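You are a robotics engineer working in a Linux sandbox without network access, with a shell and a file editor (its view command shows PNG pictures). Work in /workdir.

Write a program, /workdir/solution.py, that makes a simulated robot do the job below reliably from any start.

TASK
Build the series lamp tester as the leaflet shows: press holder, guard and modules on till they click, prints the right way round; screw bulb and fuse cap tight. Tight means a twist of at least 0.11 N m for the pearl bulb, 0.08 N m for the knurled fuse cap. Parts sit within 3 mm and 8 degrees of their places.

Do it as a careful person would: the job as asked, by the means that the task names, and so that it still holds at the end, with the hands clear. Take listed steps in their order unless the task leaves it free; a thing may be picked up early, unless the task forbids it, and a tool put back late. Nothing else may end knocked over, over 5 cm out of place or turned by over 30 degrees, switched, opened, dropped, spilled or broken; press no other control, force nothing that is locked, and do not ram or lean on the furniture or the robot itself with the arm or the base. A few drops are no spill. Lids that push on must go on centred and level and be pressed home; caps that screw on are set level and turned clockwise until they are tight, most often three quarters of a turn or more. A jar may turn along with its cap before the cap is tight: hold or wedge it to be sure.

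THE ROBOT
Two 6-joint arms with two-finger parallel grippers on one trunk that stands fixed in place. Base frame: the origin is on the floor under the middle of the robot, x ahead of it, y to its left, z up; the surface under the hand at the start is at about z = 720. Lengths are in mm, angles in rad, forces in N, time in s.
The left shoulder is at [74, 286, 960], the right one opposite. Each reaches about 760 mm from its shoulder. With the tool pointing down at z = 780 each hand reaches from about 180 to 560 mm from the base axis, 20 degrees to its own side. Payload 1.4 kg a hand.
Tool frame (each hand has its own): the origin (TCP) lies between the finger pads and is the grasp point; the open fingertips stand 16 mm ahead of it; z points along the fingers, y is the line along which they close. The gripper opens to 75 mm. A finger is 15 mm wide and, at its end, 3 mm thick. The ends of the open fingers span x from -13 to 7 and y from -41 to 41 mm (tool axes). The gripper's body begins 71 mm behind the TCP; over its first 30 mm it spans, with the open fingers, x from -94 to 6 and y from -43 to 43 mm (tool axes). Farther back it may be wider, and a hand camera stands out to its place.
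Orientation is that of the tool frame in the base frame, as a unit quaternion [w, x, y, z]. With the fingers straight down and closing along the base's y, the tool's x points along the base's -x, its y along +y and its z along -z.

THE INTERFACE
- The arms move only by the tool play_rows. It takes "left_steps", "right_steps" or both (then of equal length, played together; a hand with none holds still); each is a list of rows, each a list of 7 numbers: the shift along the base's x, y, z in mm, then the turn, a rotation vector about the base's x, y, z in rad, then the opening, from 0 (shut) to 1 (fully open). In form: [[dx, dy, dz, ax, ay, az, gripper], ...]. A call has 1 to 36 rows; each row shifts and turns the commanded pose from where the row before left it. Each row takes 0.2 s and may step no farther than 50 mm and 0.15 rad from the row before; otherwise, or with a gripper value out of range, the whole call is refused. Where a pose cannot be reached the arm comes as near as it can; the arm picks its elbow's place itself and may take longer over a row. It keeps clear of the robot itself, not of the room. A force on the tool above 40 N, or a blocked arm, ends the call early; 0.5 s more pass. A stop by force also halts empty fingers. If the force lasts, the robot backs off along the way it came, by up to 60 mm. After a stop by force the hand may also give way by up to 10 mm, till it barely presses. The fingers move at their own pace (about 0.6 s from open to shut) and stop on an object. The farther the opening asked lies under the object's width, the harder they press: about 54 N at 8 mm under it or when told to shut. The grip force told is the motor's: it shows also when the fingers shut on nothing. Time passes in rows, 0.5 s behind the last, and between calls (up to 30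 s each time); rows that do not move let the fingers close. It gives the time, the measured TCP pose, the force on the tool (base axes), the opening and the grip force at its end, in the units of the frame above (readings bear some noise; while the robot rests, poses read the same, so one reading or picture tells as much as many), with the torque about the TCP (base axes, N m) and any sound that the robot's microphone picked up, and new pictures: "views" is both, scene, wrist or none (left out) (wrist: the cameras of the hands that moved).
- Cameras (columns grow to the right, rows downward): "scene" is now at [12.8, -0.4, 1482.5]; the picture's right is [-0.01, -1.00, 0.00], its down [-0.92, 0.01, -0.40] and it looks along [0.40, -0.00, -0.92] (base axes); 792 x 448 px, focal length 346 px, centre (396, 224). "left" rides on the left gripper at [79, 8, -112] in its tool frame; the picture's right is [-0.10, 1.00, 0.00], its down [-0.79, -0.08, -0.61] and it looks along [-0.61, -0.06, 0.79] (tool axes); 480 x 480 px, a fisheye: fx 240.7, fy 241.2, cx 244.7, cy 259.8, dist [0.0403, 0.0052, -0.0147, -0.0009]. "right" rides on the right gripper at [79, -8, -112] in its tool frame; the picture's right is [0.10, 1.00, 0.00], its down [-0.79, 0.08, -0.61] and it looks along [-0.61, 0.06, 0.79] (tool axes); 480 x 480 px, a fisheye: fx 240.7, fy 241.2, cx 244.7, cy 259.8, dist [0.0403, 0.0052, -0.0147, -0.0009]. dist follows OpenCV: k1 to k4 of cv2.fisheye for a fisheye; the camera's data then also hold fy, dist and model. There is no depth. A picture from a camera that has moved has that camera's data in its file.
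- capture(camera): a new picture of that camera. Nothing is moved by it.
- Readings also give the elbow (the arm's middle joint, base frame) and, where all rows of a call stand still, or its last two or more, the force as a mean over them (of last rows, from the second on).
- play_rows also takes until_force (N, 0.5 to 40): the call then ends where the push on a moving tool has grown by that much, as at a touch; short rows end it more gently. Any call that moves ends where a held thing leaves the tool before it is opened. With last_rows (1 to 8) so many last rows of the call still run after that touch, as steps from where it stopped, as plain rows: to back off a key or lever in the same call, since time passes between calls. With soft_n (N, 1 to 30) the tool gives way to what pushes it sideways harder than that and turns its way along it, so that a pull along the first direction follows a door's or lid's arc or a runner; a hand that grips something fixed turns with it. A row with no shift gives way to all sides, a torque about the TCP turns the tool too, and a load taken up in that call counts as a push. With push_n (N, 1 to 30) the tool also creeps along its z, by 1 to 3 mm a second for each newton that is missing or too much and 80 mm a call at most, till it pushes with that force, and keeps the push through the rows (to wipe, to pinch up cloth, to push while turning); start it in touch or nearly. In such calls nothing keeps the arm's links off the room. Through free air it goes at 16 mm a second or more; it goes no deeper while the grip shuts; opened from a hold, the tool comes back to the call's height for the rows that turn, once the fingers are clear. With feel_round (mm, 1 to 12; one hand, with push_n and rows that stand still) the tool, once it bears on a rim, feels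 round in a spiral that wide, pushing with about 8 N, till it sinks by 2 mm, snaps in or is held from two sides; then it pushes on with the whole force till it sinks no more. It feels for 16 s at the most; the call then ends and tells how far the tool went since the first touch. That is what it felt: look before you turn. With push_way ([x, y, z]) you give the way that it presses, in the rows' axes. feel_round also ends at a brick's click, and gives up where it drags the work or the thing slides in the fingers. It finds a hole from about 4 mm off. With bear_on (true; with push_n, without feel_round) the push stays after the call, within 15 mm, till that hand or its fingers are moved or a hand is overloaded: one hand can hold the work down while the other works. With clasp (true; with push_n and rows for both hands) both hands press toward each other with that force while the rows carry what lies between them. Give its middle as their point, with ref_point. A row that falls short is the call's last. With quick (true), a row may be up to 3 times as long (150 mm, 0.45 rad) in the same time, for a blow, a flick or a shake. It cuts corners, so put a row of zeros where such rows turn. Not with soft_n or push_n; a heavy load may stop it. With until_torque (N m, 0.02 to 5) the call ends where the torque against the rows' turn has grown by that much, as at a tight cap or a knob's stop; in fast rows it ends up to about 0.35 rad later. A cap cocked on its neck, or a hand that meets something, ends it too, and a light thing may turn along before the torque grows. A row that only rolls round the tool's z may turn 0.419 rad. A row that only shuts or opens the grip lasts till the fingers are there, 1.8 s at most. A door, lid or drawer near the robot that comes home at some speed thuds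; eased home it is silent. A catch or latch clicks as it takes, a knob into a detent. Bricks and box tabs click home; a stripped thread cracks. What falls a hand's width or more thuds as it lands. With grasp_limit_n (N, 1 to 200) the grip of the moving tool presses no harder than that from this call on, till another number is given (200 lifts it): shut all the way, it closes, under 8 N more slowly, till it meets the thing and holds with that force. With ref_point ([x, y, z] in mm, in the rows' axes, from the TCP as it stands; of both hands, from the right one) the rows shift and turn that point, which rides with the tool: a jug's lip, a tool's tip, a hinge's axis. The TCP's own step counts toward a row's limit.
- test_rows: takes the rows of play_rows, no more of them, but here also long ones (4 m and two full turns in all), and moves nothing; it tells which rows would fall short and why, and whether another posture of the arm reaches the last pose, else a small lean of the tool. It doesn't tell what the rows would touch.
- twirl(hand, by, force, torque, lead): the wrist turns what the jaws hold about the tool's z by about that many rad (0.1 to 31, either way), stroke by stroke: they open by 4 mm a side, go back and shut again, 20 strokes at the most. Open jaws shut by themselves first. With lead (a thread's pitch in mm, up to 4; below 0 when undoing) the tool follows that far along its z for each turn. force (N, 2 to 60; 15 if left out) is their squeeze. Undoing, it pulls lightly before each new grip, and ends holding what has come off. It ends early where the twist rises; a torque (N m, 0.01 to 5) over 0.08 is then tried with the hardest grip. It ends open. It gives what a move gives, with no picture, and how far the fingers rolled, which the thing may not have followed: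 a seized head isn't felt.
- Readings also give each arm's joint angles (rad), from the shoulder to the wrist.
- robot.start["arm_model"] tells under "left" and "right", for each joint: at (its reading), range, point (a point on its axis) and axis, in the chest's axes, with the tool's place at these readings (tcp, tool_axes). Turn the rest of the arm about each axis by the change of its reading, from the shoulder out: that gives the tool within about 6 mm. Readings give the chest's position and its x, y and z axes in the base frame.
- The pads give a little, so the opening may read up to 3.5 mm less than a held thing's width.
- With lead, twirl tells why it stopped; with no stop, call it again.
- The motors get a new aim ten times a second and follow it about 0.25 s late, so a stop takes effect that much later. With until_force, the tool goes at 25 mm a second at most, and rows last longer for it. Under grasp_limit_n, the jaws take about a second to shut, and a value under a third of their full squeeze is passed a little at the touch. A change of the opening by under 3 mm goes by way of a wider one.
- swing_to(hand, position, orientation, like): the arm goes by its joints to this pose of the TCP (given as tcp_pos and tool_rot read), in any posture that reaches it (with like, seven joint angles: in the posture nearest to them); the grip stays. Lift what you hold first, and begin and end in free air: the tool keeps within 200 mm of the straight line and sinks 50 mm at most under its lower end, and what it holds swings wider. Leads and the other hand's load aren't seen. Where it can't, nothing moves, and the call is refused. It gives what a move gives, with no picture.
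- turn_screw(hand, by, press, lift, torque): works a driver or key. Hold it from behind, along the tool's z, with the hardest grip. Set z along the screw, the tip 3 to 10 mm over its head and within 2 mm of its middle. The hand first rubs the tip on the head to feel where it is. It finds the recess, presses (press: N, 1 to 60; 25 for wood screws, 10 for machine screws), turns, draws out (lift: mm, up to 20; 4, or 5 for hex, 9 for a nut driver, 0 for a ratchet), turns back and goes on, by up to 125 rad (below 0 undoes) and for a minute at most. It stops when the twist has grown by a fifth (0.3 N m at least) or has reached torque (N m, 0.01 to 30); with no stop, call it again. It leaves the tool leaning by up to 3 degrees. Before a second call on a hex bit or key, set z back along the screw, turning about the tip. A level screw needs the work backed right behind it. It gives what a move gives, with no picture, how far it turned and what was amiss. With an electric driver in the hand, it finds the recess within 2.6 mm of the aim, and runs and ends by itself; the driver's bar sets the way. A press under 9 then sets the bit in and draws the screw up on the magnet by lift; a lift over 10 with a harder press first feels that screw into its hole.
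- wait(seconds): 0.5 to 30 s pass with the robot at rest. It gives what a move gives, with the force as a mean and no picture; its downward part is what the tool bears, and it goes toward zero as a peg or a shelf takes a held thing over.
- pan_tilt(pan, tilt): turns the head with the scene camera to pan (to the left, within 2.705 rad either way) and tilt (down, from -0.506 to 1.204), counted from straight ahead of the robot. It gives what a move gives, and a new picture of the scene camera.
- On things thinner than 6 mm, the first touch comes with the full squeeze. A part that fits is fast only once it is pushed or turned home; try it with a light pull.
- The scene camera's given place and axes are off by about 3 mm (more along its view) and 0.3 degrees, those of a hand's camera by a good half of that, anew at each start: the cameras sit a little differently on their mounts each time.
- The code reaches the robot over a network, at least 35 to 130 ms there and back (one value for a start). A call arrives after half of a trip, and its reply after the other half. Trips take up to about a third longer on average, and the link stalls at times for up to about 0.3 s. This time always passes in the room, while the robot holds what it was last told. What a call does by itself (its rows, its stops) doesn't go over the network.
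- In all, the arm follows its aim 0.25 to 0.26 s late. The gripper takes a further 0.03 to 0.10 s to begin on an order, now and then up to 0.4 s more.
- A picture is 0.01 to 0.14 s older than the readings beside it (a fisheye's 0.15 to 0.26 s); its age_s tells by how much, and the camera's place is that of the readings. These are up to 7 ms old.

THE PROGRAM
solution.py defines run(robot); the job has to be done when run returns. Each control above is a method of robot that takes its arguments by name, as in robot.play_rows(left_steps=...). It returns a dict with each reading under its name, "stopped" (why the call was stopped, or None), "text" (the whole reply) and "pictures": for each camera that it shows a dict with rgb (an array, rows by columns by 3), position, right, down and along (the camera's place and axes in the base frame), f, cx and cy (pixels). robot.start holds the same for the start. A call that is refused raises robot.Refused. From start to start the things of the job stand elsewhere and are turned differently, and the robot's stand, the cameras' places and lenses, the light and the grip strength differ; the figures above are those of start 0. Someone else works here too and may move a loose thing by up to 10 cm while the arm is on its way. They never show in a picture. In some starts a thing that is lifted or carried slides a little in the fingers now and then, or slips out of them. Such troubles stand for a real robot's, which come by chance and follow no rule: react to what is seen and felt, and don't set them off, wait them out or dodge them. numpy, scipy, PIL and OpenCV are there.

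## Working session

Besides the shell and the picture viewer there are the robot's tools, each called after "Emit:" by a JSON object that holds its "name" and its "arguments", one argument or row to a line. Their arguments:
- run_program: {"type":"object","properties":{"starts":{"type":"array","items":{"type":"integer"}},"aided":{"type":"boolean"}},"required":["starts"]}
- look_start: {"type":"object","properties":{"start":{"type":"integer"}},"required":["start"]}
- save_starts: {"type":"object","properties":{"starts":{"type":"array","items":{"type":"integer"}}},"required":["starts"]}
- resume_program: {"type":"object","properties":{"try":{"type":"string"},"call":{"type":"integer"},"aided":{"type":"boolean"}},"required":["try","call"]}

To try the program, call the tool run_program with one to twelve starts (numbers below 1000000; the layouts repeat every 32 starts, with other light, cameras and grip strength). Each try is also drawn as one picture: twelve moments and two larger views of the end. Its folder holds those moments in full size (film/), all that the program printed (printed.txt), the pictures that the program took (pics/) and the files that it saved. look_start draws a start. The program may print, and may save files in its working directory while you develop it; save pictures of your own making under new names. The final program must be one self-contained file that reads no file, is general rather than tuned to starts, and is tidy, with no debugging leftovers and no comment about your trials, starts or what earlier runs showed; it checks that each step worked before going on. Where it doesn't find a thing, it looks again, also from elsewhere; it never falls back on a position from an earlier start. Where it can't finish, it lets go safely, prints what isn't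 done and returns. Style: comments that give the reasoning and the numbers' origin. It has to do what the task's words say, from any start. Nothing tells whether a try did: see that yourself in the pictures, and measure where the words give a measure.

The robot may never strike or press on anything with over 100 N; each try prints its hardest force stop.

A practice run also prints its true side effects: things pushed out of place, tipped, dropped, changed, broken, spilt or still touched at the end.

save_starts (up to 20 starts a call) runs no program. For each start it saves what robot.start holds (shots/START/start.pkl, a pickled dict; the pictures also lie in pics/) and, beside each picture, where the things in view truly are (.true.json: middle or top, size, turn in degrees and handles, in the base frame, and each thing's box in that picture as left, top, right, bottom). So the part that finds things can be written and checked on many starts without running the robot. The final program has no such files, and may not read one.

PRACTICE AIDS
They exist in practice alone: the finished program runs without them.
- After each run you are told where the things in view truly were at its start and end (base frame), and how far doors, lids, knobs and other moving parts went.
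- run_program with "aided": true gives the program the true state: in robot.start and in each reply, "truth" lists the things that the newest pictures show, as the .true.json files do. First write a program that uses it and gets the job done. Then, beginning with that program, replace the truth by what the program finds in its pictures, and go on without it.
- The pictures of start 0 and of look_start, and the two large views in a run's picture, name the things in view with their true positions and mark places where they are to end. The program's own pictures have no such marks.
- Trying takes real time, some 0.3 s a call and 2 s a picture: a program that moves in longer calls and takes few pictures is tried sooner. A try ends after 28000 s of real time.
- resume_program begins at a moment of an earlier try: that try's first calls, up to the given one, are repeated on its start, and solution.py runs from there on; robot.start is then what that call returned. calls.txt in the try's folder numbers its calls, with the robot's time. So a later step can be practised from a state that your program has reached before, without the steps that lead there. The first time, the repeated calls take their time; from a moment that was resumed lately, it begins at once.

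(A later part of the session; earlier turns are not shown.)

View /workdir/v/a.png

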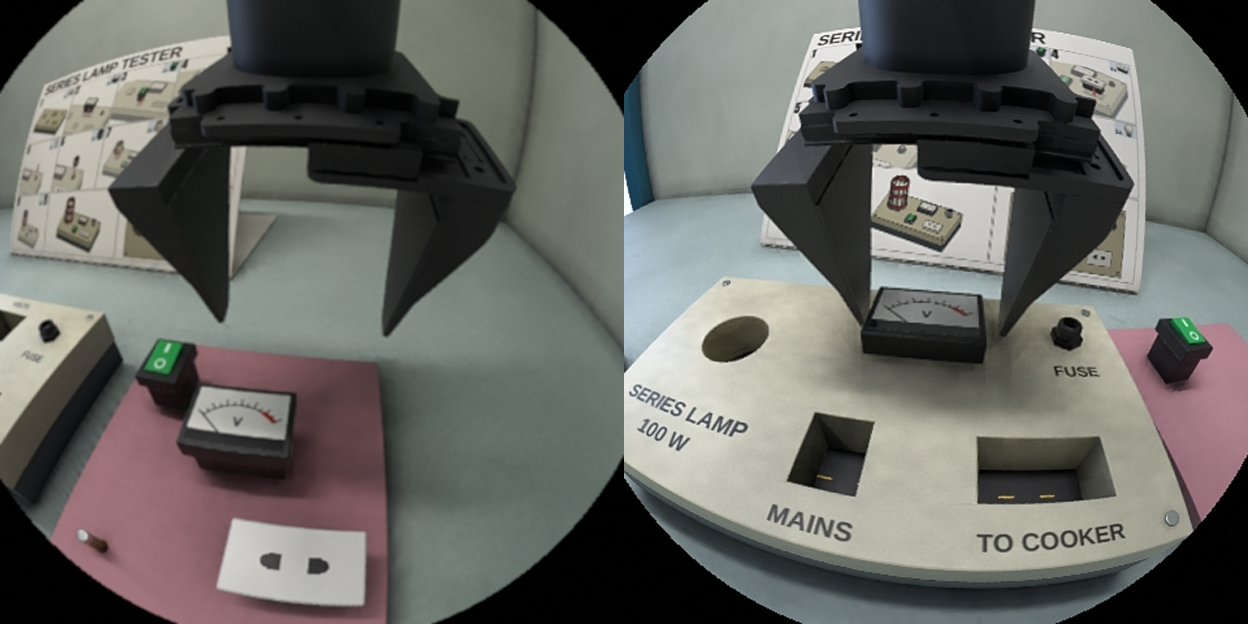

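```bash
cd /workdir && ls -la . dev runs && wc -l dev/*.py solution.py
```

```text
.:
total 52
drwxr-xr-x  8 agent agent 4096 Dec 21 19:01 .
drwxr-xr-x 22 root  root  4096 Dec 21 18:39 ..
drwxr-xr-x  3 agent agent 4096 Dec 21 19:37 dev
-rw-r--r--  1 agent agent  842 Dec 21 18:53 kin.py
-rw-r--r--  1 agent agent  681 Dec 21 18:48 lay.py
-rw-r--r--  1 agent agent  918 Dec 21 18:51 mont.py
drwxr-xr-x  2 agent agent 4096 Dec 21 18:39 pics
drwxr-xr-x 13 agent agent 4096 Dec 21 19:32 runs
drwxr-xr-x 34 agent agent 4096 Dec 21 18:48 shots
-rw-r--r--  1 agent agent 1620 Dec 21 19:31 solution.py
drwxr-xr-x  3 agent agent 4096 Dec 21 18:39 start0
drwxr-xr-x  2 agent agent 4096 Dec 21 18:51 v

dev:
total 316
drwxr-xr-x 3 agent agent   4096 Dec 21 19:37 .
drwxr-xr-x 8 agent agent   4096 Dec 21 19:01 ..
drwxr-xr-x 2 agent agent   4096 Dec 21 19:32 __pycache__
-rw-r--r-- 1 agent agent    878 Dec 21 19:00 a1.py
-rw-r--r-- 1 agent agent   1169 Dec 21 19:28 a10.py
-rw-r--r-- 1 agent agent   3811 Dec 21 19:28 a11.py
-rw-r--r-- 1 agent agent   1352 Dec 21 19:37 a12.py
-rw-r--r-- 1 agent agent    484 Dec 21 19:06 a2.py
-rw-r--r-- 1 agent agent   1059 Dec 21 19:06 a3.py
-rw-r--r-- 1 agent agent   1267 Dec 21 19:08 a4.py
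-rw-r--r-- 1 agent agent   3226 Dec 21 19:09 a5.py
-rw-r--r-- 1 agent agent   1367 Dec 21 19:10 a6.py
-rw-r--r-- 1 agent agent   1014 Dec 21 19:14 a7.py
-rw-r--r-- 1 agent agent   2518 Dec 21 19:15 a8.py
-rw-r--r-- 1 agent agent    792 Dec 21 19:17 a9.py
-rw-r--r-- 1 agent agent   1682 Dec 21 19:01 bot.py
-rw-r--r-- 1 agent agent 224377 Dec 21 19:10 cal1.pkl
-rw-r--r-- 1 agent agent   5972 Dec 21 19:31 core.py
-rw-r--r-- 1 agent agent   2592 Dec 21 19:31 exp.py
-rw-r--r-- 1 agent agent   2198 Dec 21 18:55 k.py
-rw-r--r-- 1 agent agent   2424 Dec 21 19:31 parts.py
-rw-r--r-- 1 agent agent   7737 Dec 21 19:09 see.py
-rw-r--r-- 1 agent agent   1454 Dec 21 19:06 v.py

runs:
total 52
drwxr-xr-x 13 agent agent 4096 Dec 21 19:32 .
drwxr-xr-x  8 agent agent 4096 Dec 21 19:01 ..
drwxr-xr-x  3 agent agent 4096 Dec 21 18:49 003_start1
drwxr-xr-x  4 agent agent 4096 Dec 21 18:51 004_start1
drwxr-xr-x  4 agent agent 4096 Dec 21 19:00 005_start1
drwxr-xr-x  4 agent agent 4096 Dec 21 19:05 006_start1
drwxr-xr-x  4 agent agent 4096 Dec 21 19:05 006_start12
drwxr-xr-x  4 agent agent 4096 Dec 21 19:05 006_start2
drwxr-xr-x  4 agent agent 4096 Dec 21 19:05 006_start6
drwxr-xr-x  4 agent agent 4096 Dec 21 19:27 007_start1
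drwxr-xr-x  4 agent agent 4096 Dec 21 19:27 007_start12
drwxr-xr-x  4 agent agent 4096 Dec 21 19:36 008_start1
drwxr-xr-x  4 agent agent 4096 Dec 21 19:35 008_start12
   17 dev/a1.py
   21 dev/a10.py
   50 dev/a11.py
   21 dev/a12.py
   11 dev/a2.py
   21 dev/a3.py
   19 dev/a4.py
   57 dev/a5.py
   27 dev/a6.py
   19 dev/a7.py
   49 dev/a8.py
   11 dev/a9.py
   31 dev/bot.py
  110 dev/core.py
   43 dev/exp.py
   51 dev/k.py
   30 dev/parts.py
  134 dev/see.py
   33 dev/v.py
   30 solution.py
  785 total
```

```bash
cd /workdir && cat dev/k.py dev/see.py
```

```text
import numpy as np, cv2
from scipy.spatial.transform import Rotation as Ro
DOWN=np.diag([-1.,1,-1])
def rot(v): return cv2.Rodrigues(np.asarray(v,float))[0]
def rotvec(R): return Ro.from_matrix(R).as_rotvec()
def Rx(a): return rot([a,0,0])
def Ry(a): return rot([0,a,0])
def Rz(a): return rot([0,0,a])
def pose(p,R=None):
    T=np.eye(4); T[:3,3]=p
    if R is not None: T[:3,:3]=R
    return T
def inv(T): return pose(-T[:3,:3].T@T[:3,3],T[:3,:3].T)
def quat(q): return Ro.from_quat([q[1],q[2],q[3],q[0]]).as_matrix()
BASE={'left':np.array([60.,300,960]),'right':np.array([60.,-300,960])}
# joints: q=0 is upper arm upright, forearm level, tool down
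AX=np.array([[0,0,1.],[0,1,0],[0,1,0],[0,1,0],[1,0,0],[0,0,1]])
LINK=np.array([[20,0,0.],[0,0,264],[245,0,60],[0,0,-74],[0,0,0],[-44,0,-166.3]])
def fk(h,q,full=False):
    p=BASE[h].copy();R=np.eye(3);P=[];A=[]
    for i in range(6):
        P.append(p);A.append(R@AX[i])
        R=R@rot(AX[i]*q[i]); p=p+R@LINK[i]
    T=pose(p,R@DOWN)
    return (T,np.array(P),np.array(A)) if full else T
def jac(h,q):
    T,P,A=fk(h,q,True)
    return np.vstack([np.cross(A,T[:3,3]-P).T,A.T])
def ik(h,T):
    R=T[:3,:3]@DOWN
    W=T[:3,3]-R@LINK[5]-BASE[h]
    q0=np.arctan2(W[1],W[0])
    M=Rz(-q0)@R
    pit=np.arctan2(M[0,2],M[2,2]); q4=np.arcsin(np.clip(-M[1,2],-1,1)); q5=np.arctan2(M[1,0],M[1,1])
    r=np.hypot(W[0],W[1])-20+74*np.sin(pit); z=W[2]+74*np.cos(pit)
    L1=264;L2=np.hypot(245,60);d=np.hypot(r,z)
    if d>L1+L2: return None
    e=np.arctan2(z,r)
    e1=e+np.arccos((L1*L1+d*d-L2*L2)/(2*L1*d)); e2=e-np.arccos((L2*L2+d*d-L1*L1)/(2*L2*d))
    q1=np.pi/2-e1; q2=np.arctan2(60,245)-e2-q1
    return np.array([q0,q1,q2,pit-q1-q2,q4,q5])
def q_read(h,r):
    a=np.array(r[h+'_joint angles']); s=-1 if h=='left' else 1
    return np.array([s*a[0],a[1],a[3]-np.pi/2,a[4]-np.pi/2,-s*(a[5]-np.pi/2),-s*a[6]])
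def T_read(h,r): return pose(r[h+'_tcp_pos'],quat(r[h+'_tool_rot']))
if __name__=='__main__':
    import pickle
    for s in (0,1,9):
        d=pickle.load(open(f'/workdir/shots/{s}/start.pkl','rb'))
        for h in BASE:
            print(q_read(h,d).round(3),ik(h,T_read(h,d)).round(3),fk(h,q_read(h,d))[:3,3].round(1),d[h+'_tcp_pos'])
from k import *
DARK=np.array([-1,-1,-1.])/3; LIGHT=-DARK; ANY=np.zeros(3)
RED=np.array([1,-.6,-.4]); GREEN=np.array([-.5,1,-.2])
def unit(v): return v/(np.linalg.norm(v,axis=-1,keepdims=True)+1e-12)
def carry(T,P): return np.asarray(P,float)@T[:3,:3].T+T[:3,3]
def mount(h):
    s=1 if h=='left' else -1
    R=np.array([[-.0975*s,-.7871,-.609],[.9952,-.0771*s,-.0597*s],[0,-.612,.7908]])
    u,_,v=np.linalg.svd(R)
    return pose([79.2,7.7*s,-112.3],u@v)
FINGER=np.array([(7,0,16),(7,3,16),(-4,0,16),(-4,3,16),(8,24,-52),(12,24,-72),(12,0,-72),(-62,0,-72),(-62,20,-72)],float)
class View:
    def __init__(s,pic,C,M,width):
        s.lens=pic; s.C=C; s.M=M; s.width=width
        s.rgb=cv2.GaussianBlur(pic['rgb'].astype(np.float32),(0,0),0.6)
        free=np.zeros(s.rgb.shape[:2],np.uint8)
        cv2.circle(free,(int(pic['cx']),int(pic['cy'])),262,1,-1)
        free[:3]=free[:,:3]=free[:,-3:]=0
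        hand=np.zeros_like(free)
        for side in (-1,1):
            px=s.pixels(carry(inv(M),(FINGER+[0,width/2,0])*[1,side,1]))
            cv2.fillConvexPoly(hand,cv2.convexHull(np.round(px).astype(np.int32)),1)
        hand[328:,70:420]=1
        s.free=free&(1-cv2.dilate(hand,np.ones((5,5),np.uint8)))
    def pixels(s,X):
        p=s.lens
        r=np.hypot(X[...,0],X[...,1])+1e-9; th=np.arctan2(r,X[...,2]); k=p['dist']; t2=np.minimum(th*th,2.)
        d=th*(1+t2*(k[0]+t2*(k[1]+t2*(k[2]+t2*k[3]))))/r
        return np.stack([p['cx']+p['f']*d*X[...,0],p['cy']+p['fy']*d*X[...,1]],-1)
    def project(s,P): return s.pixels(carry(inv(s.C),P))
    def at(s,img,px,how=cv2.INTER_LINEAR):
        m=px.reshape(-1,2).astype(np.float32); n=len(m); w=1024
        m=np.concatenate([m,np.zeros((-n%w or (w if n==0 else 0),2),np.float32)]).reshape(-1,w,2)
        o=cv2.remap(img,m,None,how)
        return o.reshape((-1,)+img.shape[2:])[:n].reshape(px.shape[:-1]+img.shape[2:])
    def sees(s,px): return s.at(s.free,px,cv2.INTER_NEAREST)>0
def outline(size,step):
    "points and outward normals round a rectangle (two sizes) or a circle (one)"
    if len(size)==1:
        n=max(12,int(np.pi*size[0]/step)); a=(np.arange(n)+.5)*2*np.pi/n
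        N=np.c_[np.cos(a),np.sin(a),0*a]; return N*size[0]/2,N
    P=[];N=[]
    for i in (0,1):
        n=max(2,int(size[1-i]/step)); t=np.linspace(-1,1,n)*(size[1-i]/2-min(2.0,size[1-i]/4))
        for sg in (-1,1):
            p=np.zeros((n,3));p[:,i]=sg*size[i]/2;p[:,1-i]=t; P.append(p)
            m=np.zeros((n,3));m[:,i]=sg;N.append(m)
    return np.vstack(P),np.vstack(N)
Z=np.array([0,0,1.])
class Shape:
    """solids: (size, (x,y), z0, z1, tone, rims); marks: (size,(x,y,z),tone); balls: (dia,z,tone)"""
    def __init__(s,solids=(),marks=(),balls=(),step=2.0):
        s.solids,s.marks,s.balls,s.step=solids,marks,balls,step
    def inside(s,P,grow=0):
        m=np.zeros(P.shape[:-1],bool)
        for size,c,z0,z1,*_ in s.solids:
            x,y=P[...,0]-c[0],P[...,1]-c[1]
            f=np.hypot(x,y)<size[0]/2+grow if len(size)==1 else (abs(x)<size[0]/2+grow)&(abs(y)<size[1]/2+grow)
            m|=f&(P[...,2]>z0-grow)&(P[...,2]<z1+grow)
        for d,z,_ in s.balls: m|=np.linalg.norm(P-Z*z,axis=-1)<d/2+grow
        return m
    def edges(s,eye):
        E=[]
        def add(P,T,O,tone,k):
            n=len(P); E.append(np.c_[P,np.broadcast_to(T,(n,3)),np.broadcast_to(O,(n,3)),np.tile(tone,(n,1)),np.full(n,k)])
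        for k,(size,c,tone) in enumerate(s.marks):
            P,N=outline(size,s.step); add(P+c,np.cross(Z,N),N,tone,k)
        for k,(size,c,z0,z1,tone,which) in enumerate(s.solids):
            P,N=outline(size,s.step); P=P+[c[0],c[1],0]; Tn=np.cross(Z,N)
            near=np.sum((eye-P)*N,1)>0; k=100+10*k
            if 't' in which:
                m=~near if eye[2]>z1 else near
                add(P[m]+Z*z1,Tn[m],N[m] if eye[2]>z1 else Z,tone,k)
            if 'b' in which: add(P[near]+Z*z0,Tn[near],-Z,tone,k+1)
            if 's' in which:
                zs=np.arange(z0+1.5,z1-1.4,s.step); e=eye[:2]-c
                if len(size)==1:
                    a=np.arctan2(e[1],e[0])+np.array([-1,1])*np.arccos(min(1,size[0]/2/np.hypot(*e)))
                    C=np.c_[np.cos(a),np.sin(a)]*size[0]/2
                else:
                    C=np.array([(i*size[0]/2,j*size[1]/2) for i in (-1,1) for j in (-1,1) if (i*e[0]>size[0]/2)!=(j*e[1]>size[1]/2)])
                for x,y in C: add(np.c_[0*zs+x+c[0],0*zs+y+c[1],zs],Z,[x,y,0],tone,k+2)
        for d,z,tone in s.balls:
            v=eye-Z*z; L=np.linalg.norm(v); v=v/L; a=unit(np.cross(v,[0,1,0.01])); b=np.cross(v,a)
            _,N=outline((d,),s.step); N=N[:,:1]*a+N[:,1:2]*b; k=d/2/L
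            add(Z*z+d/2*(k*v+np.sqrt(1-k*k)*N),np.cross(v,N),N,tone,200)
        E=np.vstack(E)
        ray=E[:,None,:3]+unit(eye-E[:,:3])[:,None]*np.arange(1.5,60,1.5)[:,None]
        return E[~s.inside(ray,-0.05).any(1)]
def lay(view,T,E):
    "pixels, unit normals (outward) of edge points"
    p=view.project(carry(T,E[:,:3])); t=unit(view.project(carry(T,E[:,:3]+.1*E[:,3:6]))-p)
    n=np.c_[-t[:,1],t[:,0]]; o=view.project(carry(T,E[:,:3]+.1*unit(E[:,6:9])))-p
    return p,n*np.where(np.sum(n*o,1)<0,-1,1)[:,None]
def seek(view,p,n,tone,reach):
    s=np.arange(-reach-1.5,reach+1.51,.5); t=np.c_[-n[:,1],n[:,0]]
    px=p[:,None]+n[:,None]*s[:,None]
    I=sum(view.at(view.rgb,px+t[:,None]*k) for k in (-1,0,1))/3
    G=(I[:,:-4]-I[:,4:]); s=s[2:-2]; free=view.sees(px[:,2:-2])
    known=np.any(tone!=0,1)[:,None]
    g=np.where(known,np.sum(G*tone[:,None],2),np.linalg.norm(G,axis=2)/1.7)
    peak=(g[:,1:-1]>=g[:,:-2])&(g[:,1:-1]>g[:,2:])&free[:,1:-1]
    val=np.where(peak,np.sqrt(np.maximum(g[:,1:-1],0))*np.exp(-.5*(s[1:-1]/reach)**2),0)
    i=val.argmax(1)+1; r=np.arange(len(p)); a,b,c=g[r,i-1],g[r,i],g[r,i+1]
    off=s[i]+.25*(a-c)/np.minimum(a-2*b+c,-1e-6)
    return off,np.where(val.max(1)>0,b,0)
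def nudge(T,x,axes=None):
    "shift and turn about the thing's origin, in the given axes (else the base's)"
    A=np.eye(3) if axes is None else axes
    return pose(T[:3,3]+A@x[:3],rot(A@x[3:6])@T[:3,:3])
def fit(view,shape,T0,sigma,reaches=(8,5,3,2,2),axes=None,start=None):
    x=np.zeros(7) if start is None else np.r_[start,0]; sig=np.r_[sigma,.3]; eps=np.r_[[.05]*3,[5e-4]*3]
    for reach in reaches:
        T=nudge(T0,x,axes); E=shape.edges(carry(inv(T),view.C[:3,3]))
        p,n=lay(view,T,E); m=view.sees(p); E,p,n=E[m],p[m],n[m]
        if len(E)<8: return T,dict(score=0,n=0)
        off,g=seek(view,p,n,E[:,9:12],reach)
        J=np.stack([np.sum((view.project(carry(nudge(T0,x[:6]+np.eye(6)[i]*eps[i],axes),E[:,:3]))-p)*n,1)/eps[i] for i in range(6)]+[np.sign(E[:,9:12].sum(1))*(np.ptp(E[:,9:12],axis=1)==0)],1)
        w0=np.clip(g/10,0,1)*(g>2); d=np.r_[np.zeros(6),0]; off=off-J[:,6]*x[6]
        for c in np.geomspace(reach,max(.6,reach/5),6):
            w=w0/(1+((off-J@d)/c)**2)**2/.7**2
            H=J.T@(J*w[:,None])+np.diag(sig**-2.); d=np.linalg.solve(H,J.T@(w*off)-x/sig**2)
        x=x+d
    res=off-J@d
    good=(abs(res)<1)&(g>3)
    return nudge(T0,x,axes),dict(score=good.mean(),n=len(E),cov=np.linalg.inv(H),res=res,E=E,g=g,p=p,nrm=n,x=x,off=off)
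def draw(view,shape,T,info=None,scale=3,r=None):
    E=shape.edges(carry(inv(T),view.C[:3,3])); p,n=lay(view,T,E)
    im=cv2.resize((255*(view.lens['rgb'][...,::-1]/255.)**.7).astype(np.uint8),None,fx=scale,fy=scale,interpolation=cv2.INTER_CUBIC)
    for q,m in zip(p,view.sees(p)): cv2.circle(im,tuple(np.round(((q+.5)*scale-.5)*16).astype(int)),12,(0,255,255) if m else (255,0,0),-1,cv2.LINE_AA,4)
    if r:
        c=np.round((p.min(0)+p.max(0))/2*scale).astype(int); r=int(r*scale)
        im=cv2.copyMakeBorder(im,r,r,r,r,0)[max(0,c[1]):max(0,c[1])+2*r,max(0,c[0]):max(0,c[0])+2*r]
    return im
```

```bash
cd /workdir && cat dev/core.py dev/parts.py
```

```text
from k import *
from see import *
import pickle,time
TABLE=720.;PANEL=772.
LAG=np.array([4,13,9.5,8.5,8,7])/1000
LO=np.array([-2.4,-1.5,-1.2,-3.0,-1.45,-1.98]);HI=np.array([2.4,2.0,1.4,-0.07,1.45,1.98])
def tool(p,yaw=0,tilt=0): return pose(p,Rz(yaw)@Ry(-tilt)@DOWN)
def up(T,dz): return pose(T[:3,3]+[0,0,dz],T[:3,:3])
def gap(A,B): return np.r_[A[:3,3]-B[:3,3],rotvec(A[:3,:3]@B[:3,:3].T)]
def yaw_of(T): return np.arctan2(T[1,0],T[0,0])
HOLES={'lamp':((35,),(12,68,0)),'volts':((31,45),(30,-22,0)),'mains':((28,22),(-33,2,0)),'out':((24,45),(-33,-66,0))}
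def case_shape(skip=()):
    return Shape(marks=[(s,c,DARK) for k,(s,c) in HOLES.items() if k not in skip],solids=[((130,230),(0,0),-10,0,ANY,'t')],step=3)
class Rig:
    def __init__(s):
        s.x=np.zeros(21); s.P=np.zeros((21,21))
        for h,i in (('left',0),('right',9)):
            H=np.eye(6)/.045**2
            for p in ([400,0,800],[400,300,800],[280,200,950]):
                J=jac(h,ik(h,tool(np.array(p)*[1,1 if h=='left' else -1,1],0,.3)))[:3]; H+=J.T@J/7.**2
            s.P[i:i+6,i:i+6]=np.linalg.inv(H); s.P[i+6:i+9,i+6:i+9]=np.eye(3)*1.6**2
        s.P[18:,18:]=np.diag([30,30,.1])**2
    def offset(s,h,x=None): return (s.x if x is None else x)[:6] if h=='left' else (s.x if x is None else x)[9:15]
    def mount(s,h,x=None):
        x=s.x if x is None else x
        return mount(h)@pose(x[6:9] if h=='left' else x[15:18])
    def case(s,x=None):
        x=s.x if x is None else x
        return pose([x[18],x[19],PANEL],Rz(x[20]))
    def camera(s,h,q,x=None): return fk(h,q+s.offset(h,x))@s.mount(h,x)
    def learn(s,h,q,seen,cov):
        f=lambda x:gap(s.camera(h,q,x)@seen,s.case(x))
        J=jac(h,q); R=cov+np.diag([.7,.7,.7,.002,.002,.004])**2
        x=s.x
        for _ in range(3):
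            r=f(x); H=np.stack([(f(x+1e-4*e)-r)/1e-4 for e in np.eye(21)],1)
            K=s.P@H.T@np.linalg.inv(H@s.P@H.T+R); x=s.x+K@(-r-H@(s.x-x))
        s.x=x; s.P=s.P-K@H@s.P
class Arm:
    def __init__(s,job,h):
        s.job=job;s.h=h;s.cmd=T_read(h,job.r);s.opening=75.;s.unsure=np.zeros(6,bool)
    @property
    def q(s): return ik(s.h,T_read(s.h,s.job.r))
    @property
    def T(s): return fk(s.h,s.q+s.job.rig.offset(s.h))
    @property
    def width(s): return s.job.r[s.h+'_grip_width']
    def joints(s,T):
        q=ik(s.h,T)
        return None if q is None else q-s.job.rig.offset(s.h)
    def can(s,T,m=0.):
        q=s.joints(T); return q is not None and bool(np.all(q>LO+m) and np.all(q<HI-m))
    def play(s,poses,still=1,look=False,tag='',**kw):
        rows=[];g=float(np.clip(s.opening/75,0,1))
        for T in poses: rows.append([*map(float,gap(T,s.cmd)),g]); s.cmd=T
        rows+=[[0.]*6+[g]]*still
        return s.job.call('play_rows',tag,s.h,**{s.h+'_steps':rows},views='wrist' if look else 'none',**kw)
    def go(s,T,look=False,pace=1.,still=1,tag='',free=True,**kw):
        q0,q1=s.q,s.joints(T); A,B=fk(s.h,q0),fk(s.h,q1); g=gap(B,A)
        n=int(np.ceil(max(np.linalg.norm(g[:3])/40,np.linalg.norm(g[3:])/.12,np.abs(q1-q0).max()/.12,.1)/pace))
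        lead=ik(s.h,s.cmd)-q0; last=q0; poses=[]
        for t in np.arange(1,n+1)/n:
            q=q0+t*(q1-q0); L=ik(s.h,pose(A[:3,3]+t*g[:3],fk(s.h,q)[:3,:3]))
            if L is not None and np.all(L>LO) and np.all(L<HI): q=L
            d=q-last; last=q; w=np.clip(abs(d)/.003,0,1); lead=lead*(1-w)+w*LAG*np.sign(d)
            poses.append(fk(s.h,q+lead))
        while len(poses)>30: s.play(poses[:30],0); poses=poses[30:]
        r=s.play(poses,still,look,tag,**kw)
        if r['stopped']: s.lost()
        elif free:
            q=s.q; act=ik(s.h,s.cmd)-q; m=(abs(q-q0)>.012)&(abs(lead)>.9*LAG)
            s.cmd=fk(s.h,q+act+np.where(m,np.where(s.unsure,1,.4)*(lead-act),0)); s.unsure=s.unsure&~m
        return r
    def lost(s): s.cmd=fk(s.h,s.q); s.unsure=np.ones(6,bool)
    def grip(s,w,look=False,still=2,**kw):
        s.opening=w; return s.play([],still,look,'grip',**kw)
    def view(s):
        r=s.job.r
        if s.h not in r['pictures']: r=s.job.call('capture','cap',s.h,camera=s.h)
        M=s.job.rig.mount(s.h); v=View(r['pictures'][s.h],s.T@M,M,s.width); v.q=s.q; return v
class Job:
    def __init__(s,robot):
        s.robot=robot;s.r=robot.start;s.rig=Rig();s.log=[];s.t0=time.time()
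        s.arms={h:Arm(s,h) for h in BASE}; s.truth={t['name']:t for t in s.r.get('truth') or []}
    def call(s,fn,tag,h,**kw):
        r=getattr(s.robot,fn)(**kw); s.r={**s.r,**r}; s.r['pictures']=r.get('pictures') or {}
        for t in r.get('truth') or []: s.truth[t['name']]=t
        d={k:v for k,v in s.r.items() if k not in('pictures','arm_model')}; d.update(tag=tag,hand=h,cmd=s.arms[h].cmd,wall=time.time()-s.t0,rig=s.rig.x.copy(),fn=fn,kw=kw)
        d['pictures']={c:dict(p,rgb=cv2.imencode('.png',p['rgb'])[1]) for c,p in s.r['pictures'].items()}
        s.log.append(d)
        extra=[l for l in r['text'].split('\n') if not l.startswith(('time_s','left','right','chest','head'))]
        if r.get('stopped') or extra: print(f'   [{len(s.log)} {tag}]',r.get('stopped'),extra)
        return s.r
    def save(s): pickle.dump(s.log,open('log.pkl','wb'))
    def see_case(s,arm,skip=(),first=False):
        v=arm.view(); T=s.rig.case(); sh=case_shape(skip)
        if first:
            best=None
            for dx in (-14,0,14):
              for dy in (-14,0,14):
                A,i=fit(v,sh,T,[30,30,8,.06,.06,.06],(10,7,5,3,2),start=[dx,dy,0,0,0,0])
                if best is None or i['score']>best[1]['score']: best=A,i
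            A,i=best
        else: A,i=fit(v,sh,T,[5,5,5,.03,.03,.03],(8,5,3,2,2))
        if i['score']>.7: s.rig.learn(arm.h,v.q,inv(v.C)@A,i['cov'][:6,:6])
        print('case',round(i['score'],2),i['n'],gap(A,T)[:3].round(1),np.degrees(gap(A,T)[3:]).round(1))
        return A
def least(arm,p,yaw=0,t0=0,dz=0):
    for t in np.arange(t0,0.9,0.03):
        if arm.can(tool(p,yaw,t),.02) and arm.can(up(tool(p,yaw,t),dz),.02): return tool(p,yaw,t)
from see import *
O=(0,0); BRASS=np.array([0,-.3,-.7])
SH={
'voltmeter':Shape(solids=[((36,50),O,22,32.4,DARK,'tbs'),((29.4,43.9),O,0,22,DARK,'bs')],marks=[((25,45.6),(1.9,0,34),LIGHT)]),
'switch module':Shape(solids=[((32,26),O,22,30.4,DARK,'tbs'),((26.2,20.9),O,0,22,DARK,'bs')],marks=[((21.7,16.3),(-.4,0,33.7),GREEN)]),
'outlet module':Shape(solids=[((28.6,49.4),O,22.4,30.4,ANY,'tbs'),((22.2,44),O,0,22,DARK,'bs')],marks=[((6.3,7.1),(0,8.3,30.6),DARK),((6.3,7.1),(0,-8.3,30.6),DARK)]),
'beige fuse':Shape(solids=[((6,),O,0,32,ANY,'tbs')],step=1),
'knurled fuse cap':Shape(solids=[((21.6,),O,5.1,20,DARK,'bs'),((19.5,),O,20,21.5,DARK,'t'),((16.4,),O,0,5.1,DARK,'bs')],step=1.5),
'lamp holder':Shape(solids=[((40,),O,31,58,ANY,'ts'),((48.6,),O,23.4,31,ANY,'ts'),((57.6,),O,18.2,23.4,ANY,'tb'),((34,),O,0,18,ANY,'bs')],marks=[((27.7,),(0,0,58),BRASS)]),
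'pearl bulb':Shape(balls=[(44,52,ANY)],solids=[((26.5,),O,1.7,20,ANY,'bs'),((33,),O,27,40,ANY,'')]),
'bulb guard':Shape(marks=[((15.7,),(0,0,101),RED)],solids=[((54.6,),O,75.8,88.7,RED,'tbs'),((54.6,),O,42.9,51,RED,'bs'),((54.6,),O,0,10,RED,'bs')]),
}
def moved(s,d):
    d=np.array(d,float)
    return Shape([(a,np.array(c)+d[:2],z0+d[2],z1+d[2],t,w) for a,c,z0,z1,t,w in s.solids if z1+d[2]>.5],[(a,np.array(c)+d,t) for a,c,t in s.marks],[],3)
SEAT={'voltmeter':(30,-22,-22),'switch module':(-33,2,-22),'outlet module':(-33,-66,-22),'beige fuse':(35,-90,-15),'knurled fuse cap':(35,-90,3),'lamp holder':(12,68,-18),'pearl bulb':(12,68,20),'bulb guard':(12,68,5)}
HOLE={'voltmeter':(31,45),'switch module':(28,22),'outlet module':(24,45),'lamp holder':(35,)}
def case_with(done):
    s=Shape([((130,230),O,-10,0,ANY,'t'),((11,),(35,-90),2,8,DARK,'ts' if 'knurled fuse cap' not in done else '')],[(a,SEAT[n][:2]+(0,),DARK) for n,a in HOLE.items() if n not in done],[],3)
    for n in done:
        if n in HOLE:
            m=moved(SH[n],SEAT[n]); s.solids+=m.solids; s.marks+=m.marks
    return s
def hide(view,shape,T):
    import copy
    v=copy.copy(view); v.free=view.free.copy(); m=np.zeros_like(v.free)
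    for size,c,z0,z1,*_ in list(shape.solids)+[((d,),O,z-d/2,z+d/2) for d,z,_ in shape.balls]:
        P=outline(np.array(size)+(1 if len(size)>1 else 0),2)[0]+[c[0],c[1],0]
        cv2.fillConvexPoly(m,cv2.convexHull(np.round(v.project(carry(T,np.vstack([P+Z*z0,P+Z*z1])))).astype(np.int32)),1)
    v.free&=1-cv2.dilate(m,np.ones((7,7),np.uint8)); return v
```

```bash
cd /workdir && cat dev/exp.py solution.py dev/v.py dev/a10.py mont.py lay.py
```

```text
from core import *
from parts import *
np.set_printoptions(linewidth=200,suppress=True,precision=1)
def tpose(t): return pose(t['centre'][:2]+[t['foot_top_z'][0]],Rz(np.radians(t['yaw']+90)))
def fmt(g): return f"{g[:3].round(1)} {np.degrees(g[3:]).round(1)}"
def best(v,sh,T,sig,axes=None,d=4,reaches=(7,5,3,2,2)):
    return max((fit(v,sh,T,sig,reaches,axes,start=s+[0,0,0]) for s in ([0,0,0],[d,0,0],[-d,0,0],[0,d,0],[0,-d,0])),key=lambda a:a[1]['score'])
def calibrate(j,hands=('left','right')):
    L,R=j.arms['left'],j.arms['right']
    c=np.array(j.truth['tester case']['centre']); j.rig.x[18:20]=c[:2]; j.rig.P[18:,18:]=np.diag([1,1,.005])**2; c[2]=0
    if 'left' in hands:
        L.go(least(L,c+[-60,120,900],-.3),True,tag='case'); j.see_case(L,first=True)
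        L.go(least(L,c+[-30,70,860],-1.1,.1),True,tag='case'); j.see_case(L)
    L.go(tool([300,400,930]))
    if 'right' in hands:
        R.go(least(R,c+[-60,-40,900]),True,tag='case'); j.see_case(R,first=True)
        R.go(least(R,c+[-30,-70,860],1.2),True,tag='case'); j.see_case(R)
    else: R.go(tool([300,-400,930]))
def pick(j,arm,n,depth,w,tilt,yaw=None,limit=200):
    t=j.truth[n]; P=tpose(t)
    if yaw is None: yaw=yaw_of(P)
    p=P[:3,3]+[0,0,t['size'][2]-depth]
    G=tool(p,yaw,tilt); arm.opening=min(75,w+26)
    arm.go(least(arm,[p[0],p[1],max(870,p[2]+70)],yaw,tilt))
    sh=SH[n] if 'beige' not in n else Shape(solids=[((6,),O,14,32,ANY,'ts')],step=1)
    arm.go(up(G,35+max(0,depth)),True,tag=n); v=arm.view()
    Q,i=best(v,sh,P,[4,4,1.5,.005,.005,.03]); print(n,round(i['score'],2),i['n'],fmt(gap(Q,P)))
    G=Q@inv(P)@G
    arm.go(G,pace=.5,tag=n+' at'); print(' at',fmt(gap(arm.T,G)))
    H=inv(arm.T)@Q
    arm.grip(0,grasp_limit_n=limit); print(' width',arm.width)
    arm.go(up(G,30),pace=.5)
    arm.go(least(arm,[p[0],p[1],max(870,p[2]+90)],yaw,tilt),True,tag=n+' held'); v=arm.view()
    A,i=best(v,SH[n],arm.T@H,[3,2,2,.015,.05,.015],arm.T[:3,:3],2); print(' held',round(i['score'],2),i['n'],fmt(gap(inv(arm.T)@A,H)))
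    return inv(arm.T)@A
def measure(j,arm,n,H,done):
    v=arm.view()
    A,i=fit(v,SH[n],arm.T@H,[1,1,1,.01,.02,.01],(4,3,2,2),arm.T[:3,:3])
    C,k=fit(hide(v,SH[n],A),case_with(done),j.rig.case(),[3,3,3,.015,.015,.015],(6,4,3,2,2))
    rel=inv(C)@A; rel[:2,3]-=SEAT[n][:2]
    print(f'   rel {fmt(gap(rel,np.eye(4)))} scores {i["score"]:.2f}/{i["n"]} {k["score"]:.2f}/{k["n"]} dH {fmt(gap(inv(arm.T)@A,H))} dC {fmt(gap(C,j.rig.case()))} F',j.r[arm.h+'_wrist_force'])
    return inv(arm.T)@A,C,rel
def target(n,C,H,z,yaw=0): return C@pose([*SEAT[n][:2],z],Rz(yaw))@inv(H)
import sys; sys.path.insert(0,'/workdir/dev')
from exp import *
def run(robot):
    j=Job(robot)
    try: work(j)
    finally: j.save()
def work(j):
    calibrate(j,('right',)); arm=j.arms['right']; done=[]
    for n,depth,w in (('voltmeter',-5,50),('switch module',-2,26),('outlet module',-5,50)):
        tilt=.35
        H=pick(j,arm,n,depth,w,tilt)
        C=j.rig.case()
        arm.go(target(n,C,H,35)); arm.go(target(n,C,H,12),True,pace=.5,tag='hover')
        H,C,rel=measure(j,arm,n,H,done)
        for k in range(3):
            T=target(n,C,H,2.5); arm.go(T,True,pace=.5,tag='near'); print('  landed',fmt(gap(arm.T,T)))
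            H,C,rel=measure(j,arm,n,H,done)
            if np.abs(rel[:2,3]).max()<.4: break
        T=target(n,C,H,-6); arm.go(T,True,pace=.3,tag='down',free=False); print('  landed',fmt(gap(arm.T,T)))
        H,C,rel=measure(j,arm,n,H,done)
        if rel[2,3]>-2:
            r=arm.play([],2,True,'feel',push_n=10,feel_round=4,push_way=[0,0,-1]); print(r['time_s']); arm.lost()
            H,C,rel=measure(j,arm,n,H,done)
        r=arm.play([],10,True,'push',push_n=20,push_way=[0,0,-1]); print(r['time_s']); arm.lost()
        H,C,rel=measure(j,arm,n,H,done)
        T0=arm.T; arm.grip(w+12,True); print('  opened',fmt(gap(arm.T,T0))); measure(j,arm,n,H,done)
        T=up(arm.T,40); arm.go(T,True,pace=.5,tag='off'); print('  landed',fmt(gap(arm.T,T)))
        A,i=best(arm.view(),SH[n],j.rig.case()@pose(SEAT[n]),[2,2,8,.02,.02,.02]); print('  seated',i['score'],fmt(gap(A,j.rig.case()@pose(SEAT[n]))))
        done.append(n)
        arm.go(least(arm,arm.T[:3,3]+[-20,0,30],0,tilt))
from k import *
import pickle,sys
sys.path.insert(0,'/workdir')
from mont import mont
np.set_printoptions(linewidth=200,suppress=True,precision=2)
def load(run):
    log=pickle.load(open(f'/workdir/runs/{run}/log.pkl','rb'))
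    for d in log:
        for c,p in d['pictures'].items(): p['rgb']=cv2.imdecode(p['rgb'],1)
    return log
def camT(p):
    R=np.array([p['right'],p['down'],p['along']]).T
    u,_,v=np.linalg.svd(R); return pose(p['position'],u@v)
def proj(p,C,P):
    X=(np.asarray(P,float)-C[:3,3])@C[:3,:3]
    r=np.hypot(X[...,0],X[...,1])+1e-9; th=np.arctan2(r,X[...,2]); k=p['dist']; t2=th*th
    d=th*(1+t2*(k[0]+t2*(k[1]+t2*(k[2]+t2*k[3]))))/r
    return np.stack([p['cx']+p['f']*d*X[...,0],p['cy']+p['fy']*d*X[...,1]],-1)
def rays(p,uv):
    uv=np.asarray(uv,float); x=(uv[...,0]-p['cx'])/p['f']; y=(uv[...,1]-p['cy'])/p['fy']; d=np.hypot(x,y)+1e-9; th=d.copy(); k=p['dist']
    for _ in range(8):
        t2=th*th; th=d/(1+t2*(k[0]+t2*(k[1]+t2*(k[2]+t2*k[3]))))
    return np.stack([np.sin(th)*x/d,np.sin(th)*y/d,np.cos(th)],-1)
def rect(p,C,c,hx,hy,s,yaw=0):
    "top view about c; x up, y left"
    X,Y=np.meshgrid(np.arange(hx,-hx,-1/s),np.arange(hy,-hy,-1/s),indexing='ij')
    P=np.stack([X,Y,0*X],-1)@Rz(yaw).T+c
    m=proj(p,C,P).astype(np.float32)
    return cv2.remap(p['rgb'],m[...,0],m[...,1],cv2.INTER_CUBIC)
def truth(log,n):
    for d in log:
        for t in d.get('truth') or []:
            if t['name']==n: return t
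from v import *
import core, see
from see import *
def lview(d,h=None):
    h=h or d['hand']; rig=core.Rig.__new__(core.Rig); rig.x=d['rig']; q=ik(h,T_read(h,d)); M=rig.mount(h)
    v=View(d['pictures'][h],rig.camera(h,q),M,d[h+'_grip_width']); v.q=q; v.rig=rig; return v
def Ttrue(d,h):
    rig=core.Rig.__new__(core.Rig); rig.x=d['rig']; return fk(h,ik(h,T_read(h,d))+rig.offset(h))
def crop(v,P,r,size=400,g=.65):
    u=v.project(P); m=np.stack(np.meshgrid(np.linspace(-r,r,size)+u[0],np.linspace(-r,r,size)+u[1]),-1)
    return (255*(v.at(v.lens['rgb'],m,cv2.INTER_CUBIC)[...,::-1]/255.)**g).astype(np.uint8)
if __name__=='__main__':
  log=load('007_start1'); ims=[];held=[]
  for k,d in enumerate(log):
    if d['tag'].endswith('side') and log[k-1]['tag'].endswith('side'):
        o='left' if d['hand']=='right' else 'right'; v=lview(d); T=Ttrue(d,o)
        big=o=='left'
        ims.append(crop(v,T[:3,3]-[0,0,25 if big else 12],65 if big else 42))
    if d['tag'].endswith('held'):
        v=lview(d); held.append(crop(v,Ttrue(d,d['hand'])[:3,3]-[0,0,15],85 if d['hand']=='left' else 60))
  mont(ims,'/workdir/v/a.png',4,1); mont(held,'/workdir/v/b.png',4,.9)
import sys, cv2, numpy as np
def mont(files, out, cols=3, scale=1.0, rot=True, crop=None):
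    ims=[]
    for f in files:
        im=cv2.imread(f) if isinstance(f,str) else f
        if crop: im=im[crop[1]:crop[3],crop[0]:crop[2]]
        if rot: im=im[::-1,::-1]
        im=cv2.resize(im,None,fx=scale,fy=scale,interpolation=cv2.INTER_CUBIC if scale>1 else cv2.INTER_AREA)
        im=np.ascontiguousarray(im)
        if isinstance(f,str): cv2.putText(im,f.split('/')[-1][:-4],(3,14),0,0.5,(0,255,255),1)
        ims.append(im)
    H=max(i.shape[0] for i in ims); W=max(i.shape[1] for i in ims)
    ims=[cv2.copyMakeBorder(i,0,H-i.shape[0],0,W-i.shape[1],0) for i in ims]
    while len(ims)%cols: ims.append(np.zeros_like(ims[0]))
    cv2.imwrite(out,np.vstack([np.hstack(ims[i:i+cols]) for i in range(0,len(ims),cols)]))
if __name__=='__main__':
    mont(sys.argv[4:],sys.argv[1],int(sys.argv[2]),float(sys.argv[3]))
import pickle, json, numpy as np
for i in range(32):
    d=pickle.load(open(f'shots/{i}/start.pkl','rb'))
    p=d['pictures']['scene']
    T={}
    for c in ('scene','left','right'):
        for t in json.load(open(f'shots/{i}/pics/000_{c}.true.json'))['things']: T[t['name']]=t
    print(i,'cam',p['position'].round(0),p['f'],p['rgb'].shape[:2],d.get('head pan, tilt'),'L',d['left_tcp_pos'],'R',d['right_tcp_pos'], 'chest',d['chest position'], d['pictures']['left']['f'])
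    print('   ','; '.join(f"{n.split()[-1] if 'module' not in n else n.split()[0]} {[int(v) for v in t['centre']]} {int(t['yaw'])}" + (f" tilt{t['tilt']}" if t['tilt'] else '') for n,t in sorted(T.items())))
```

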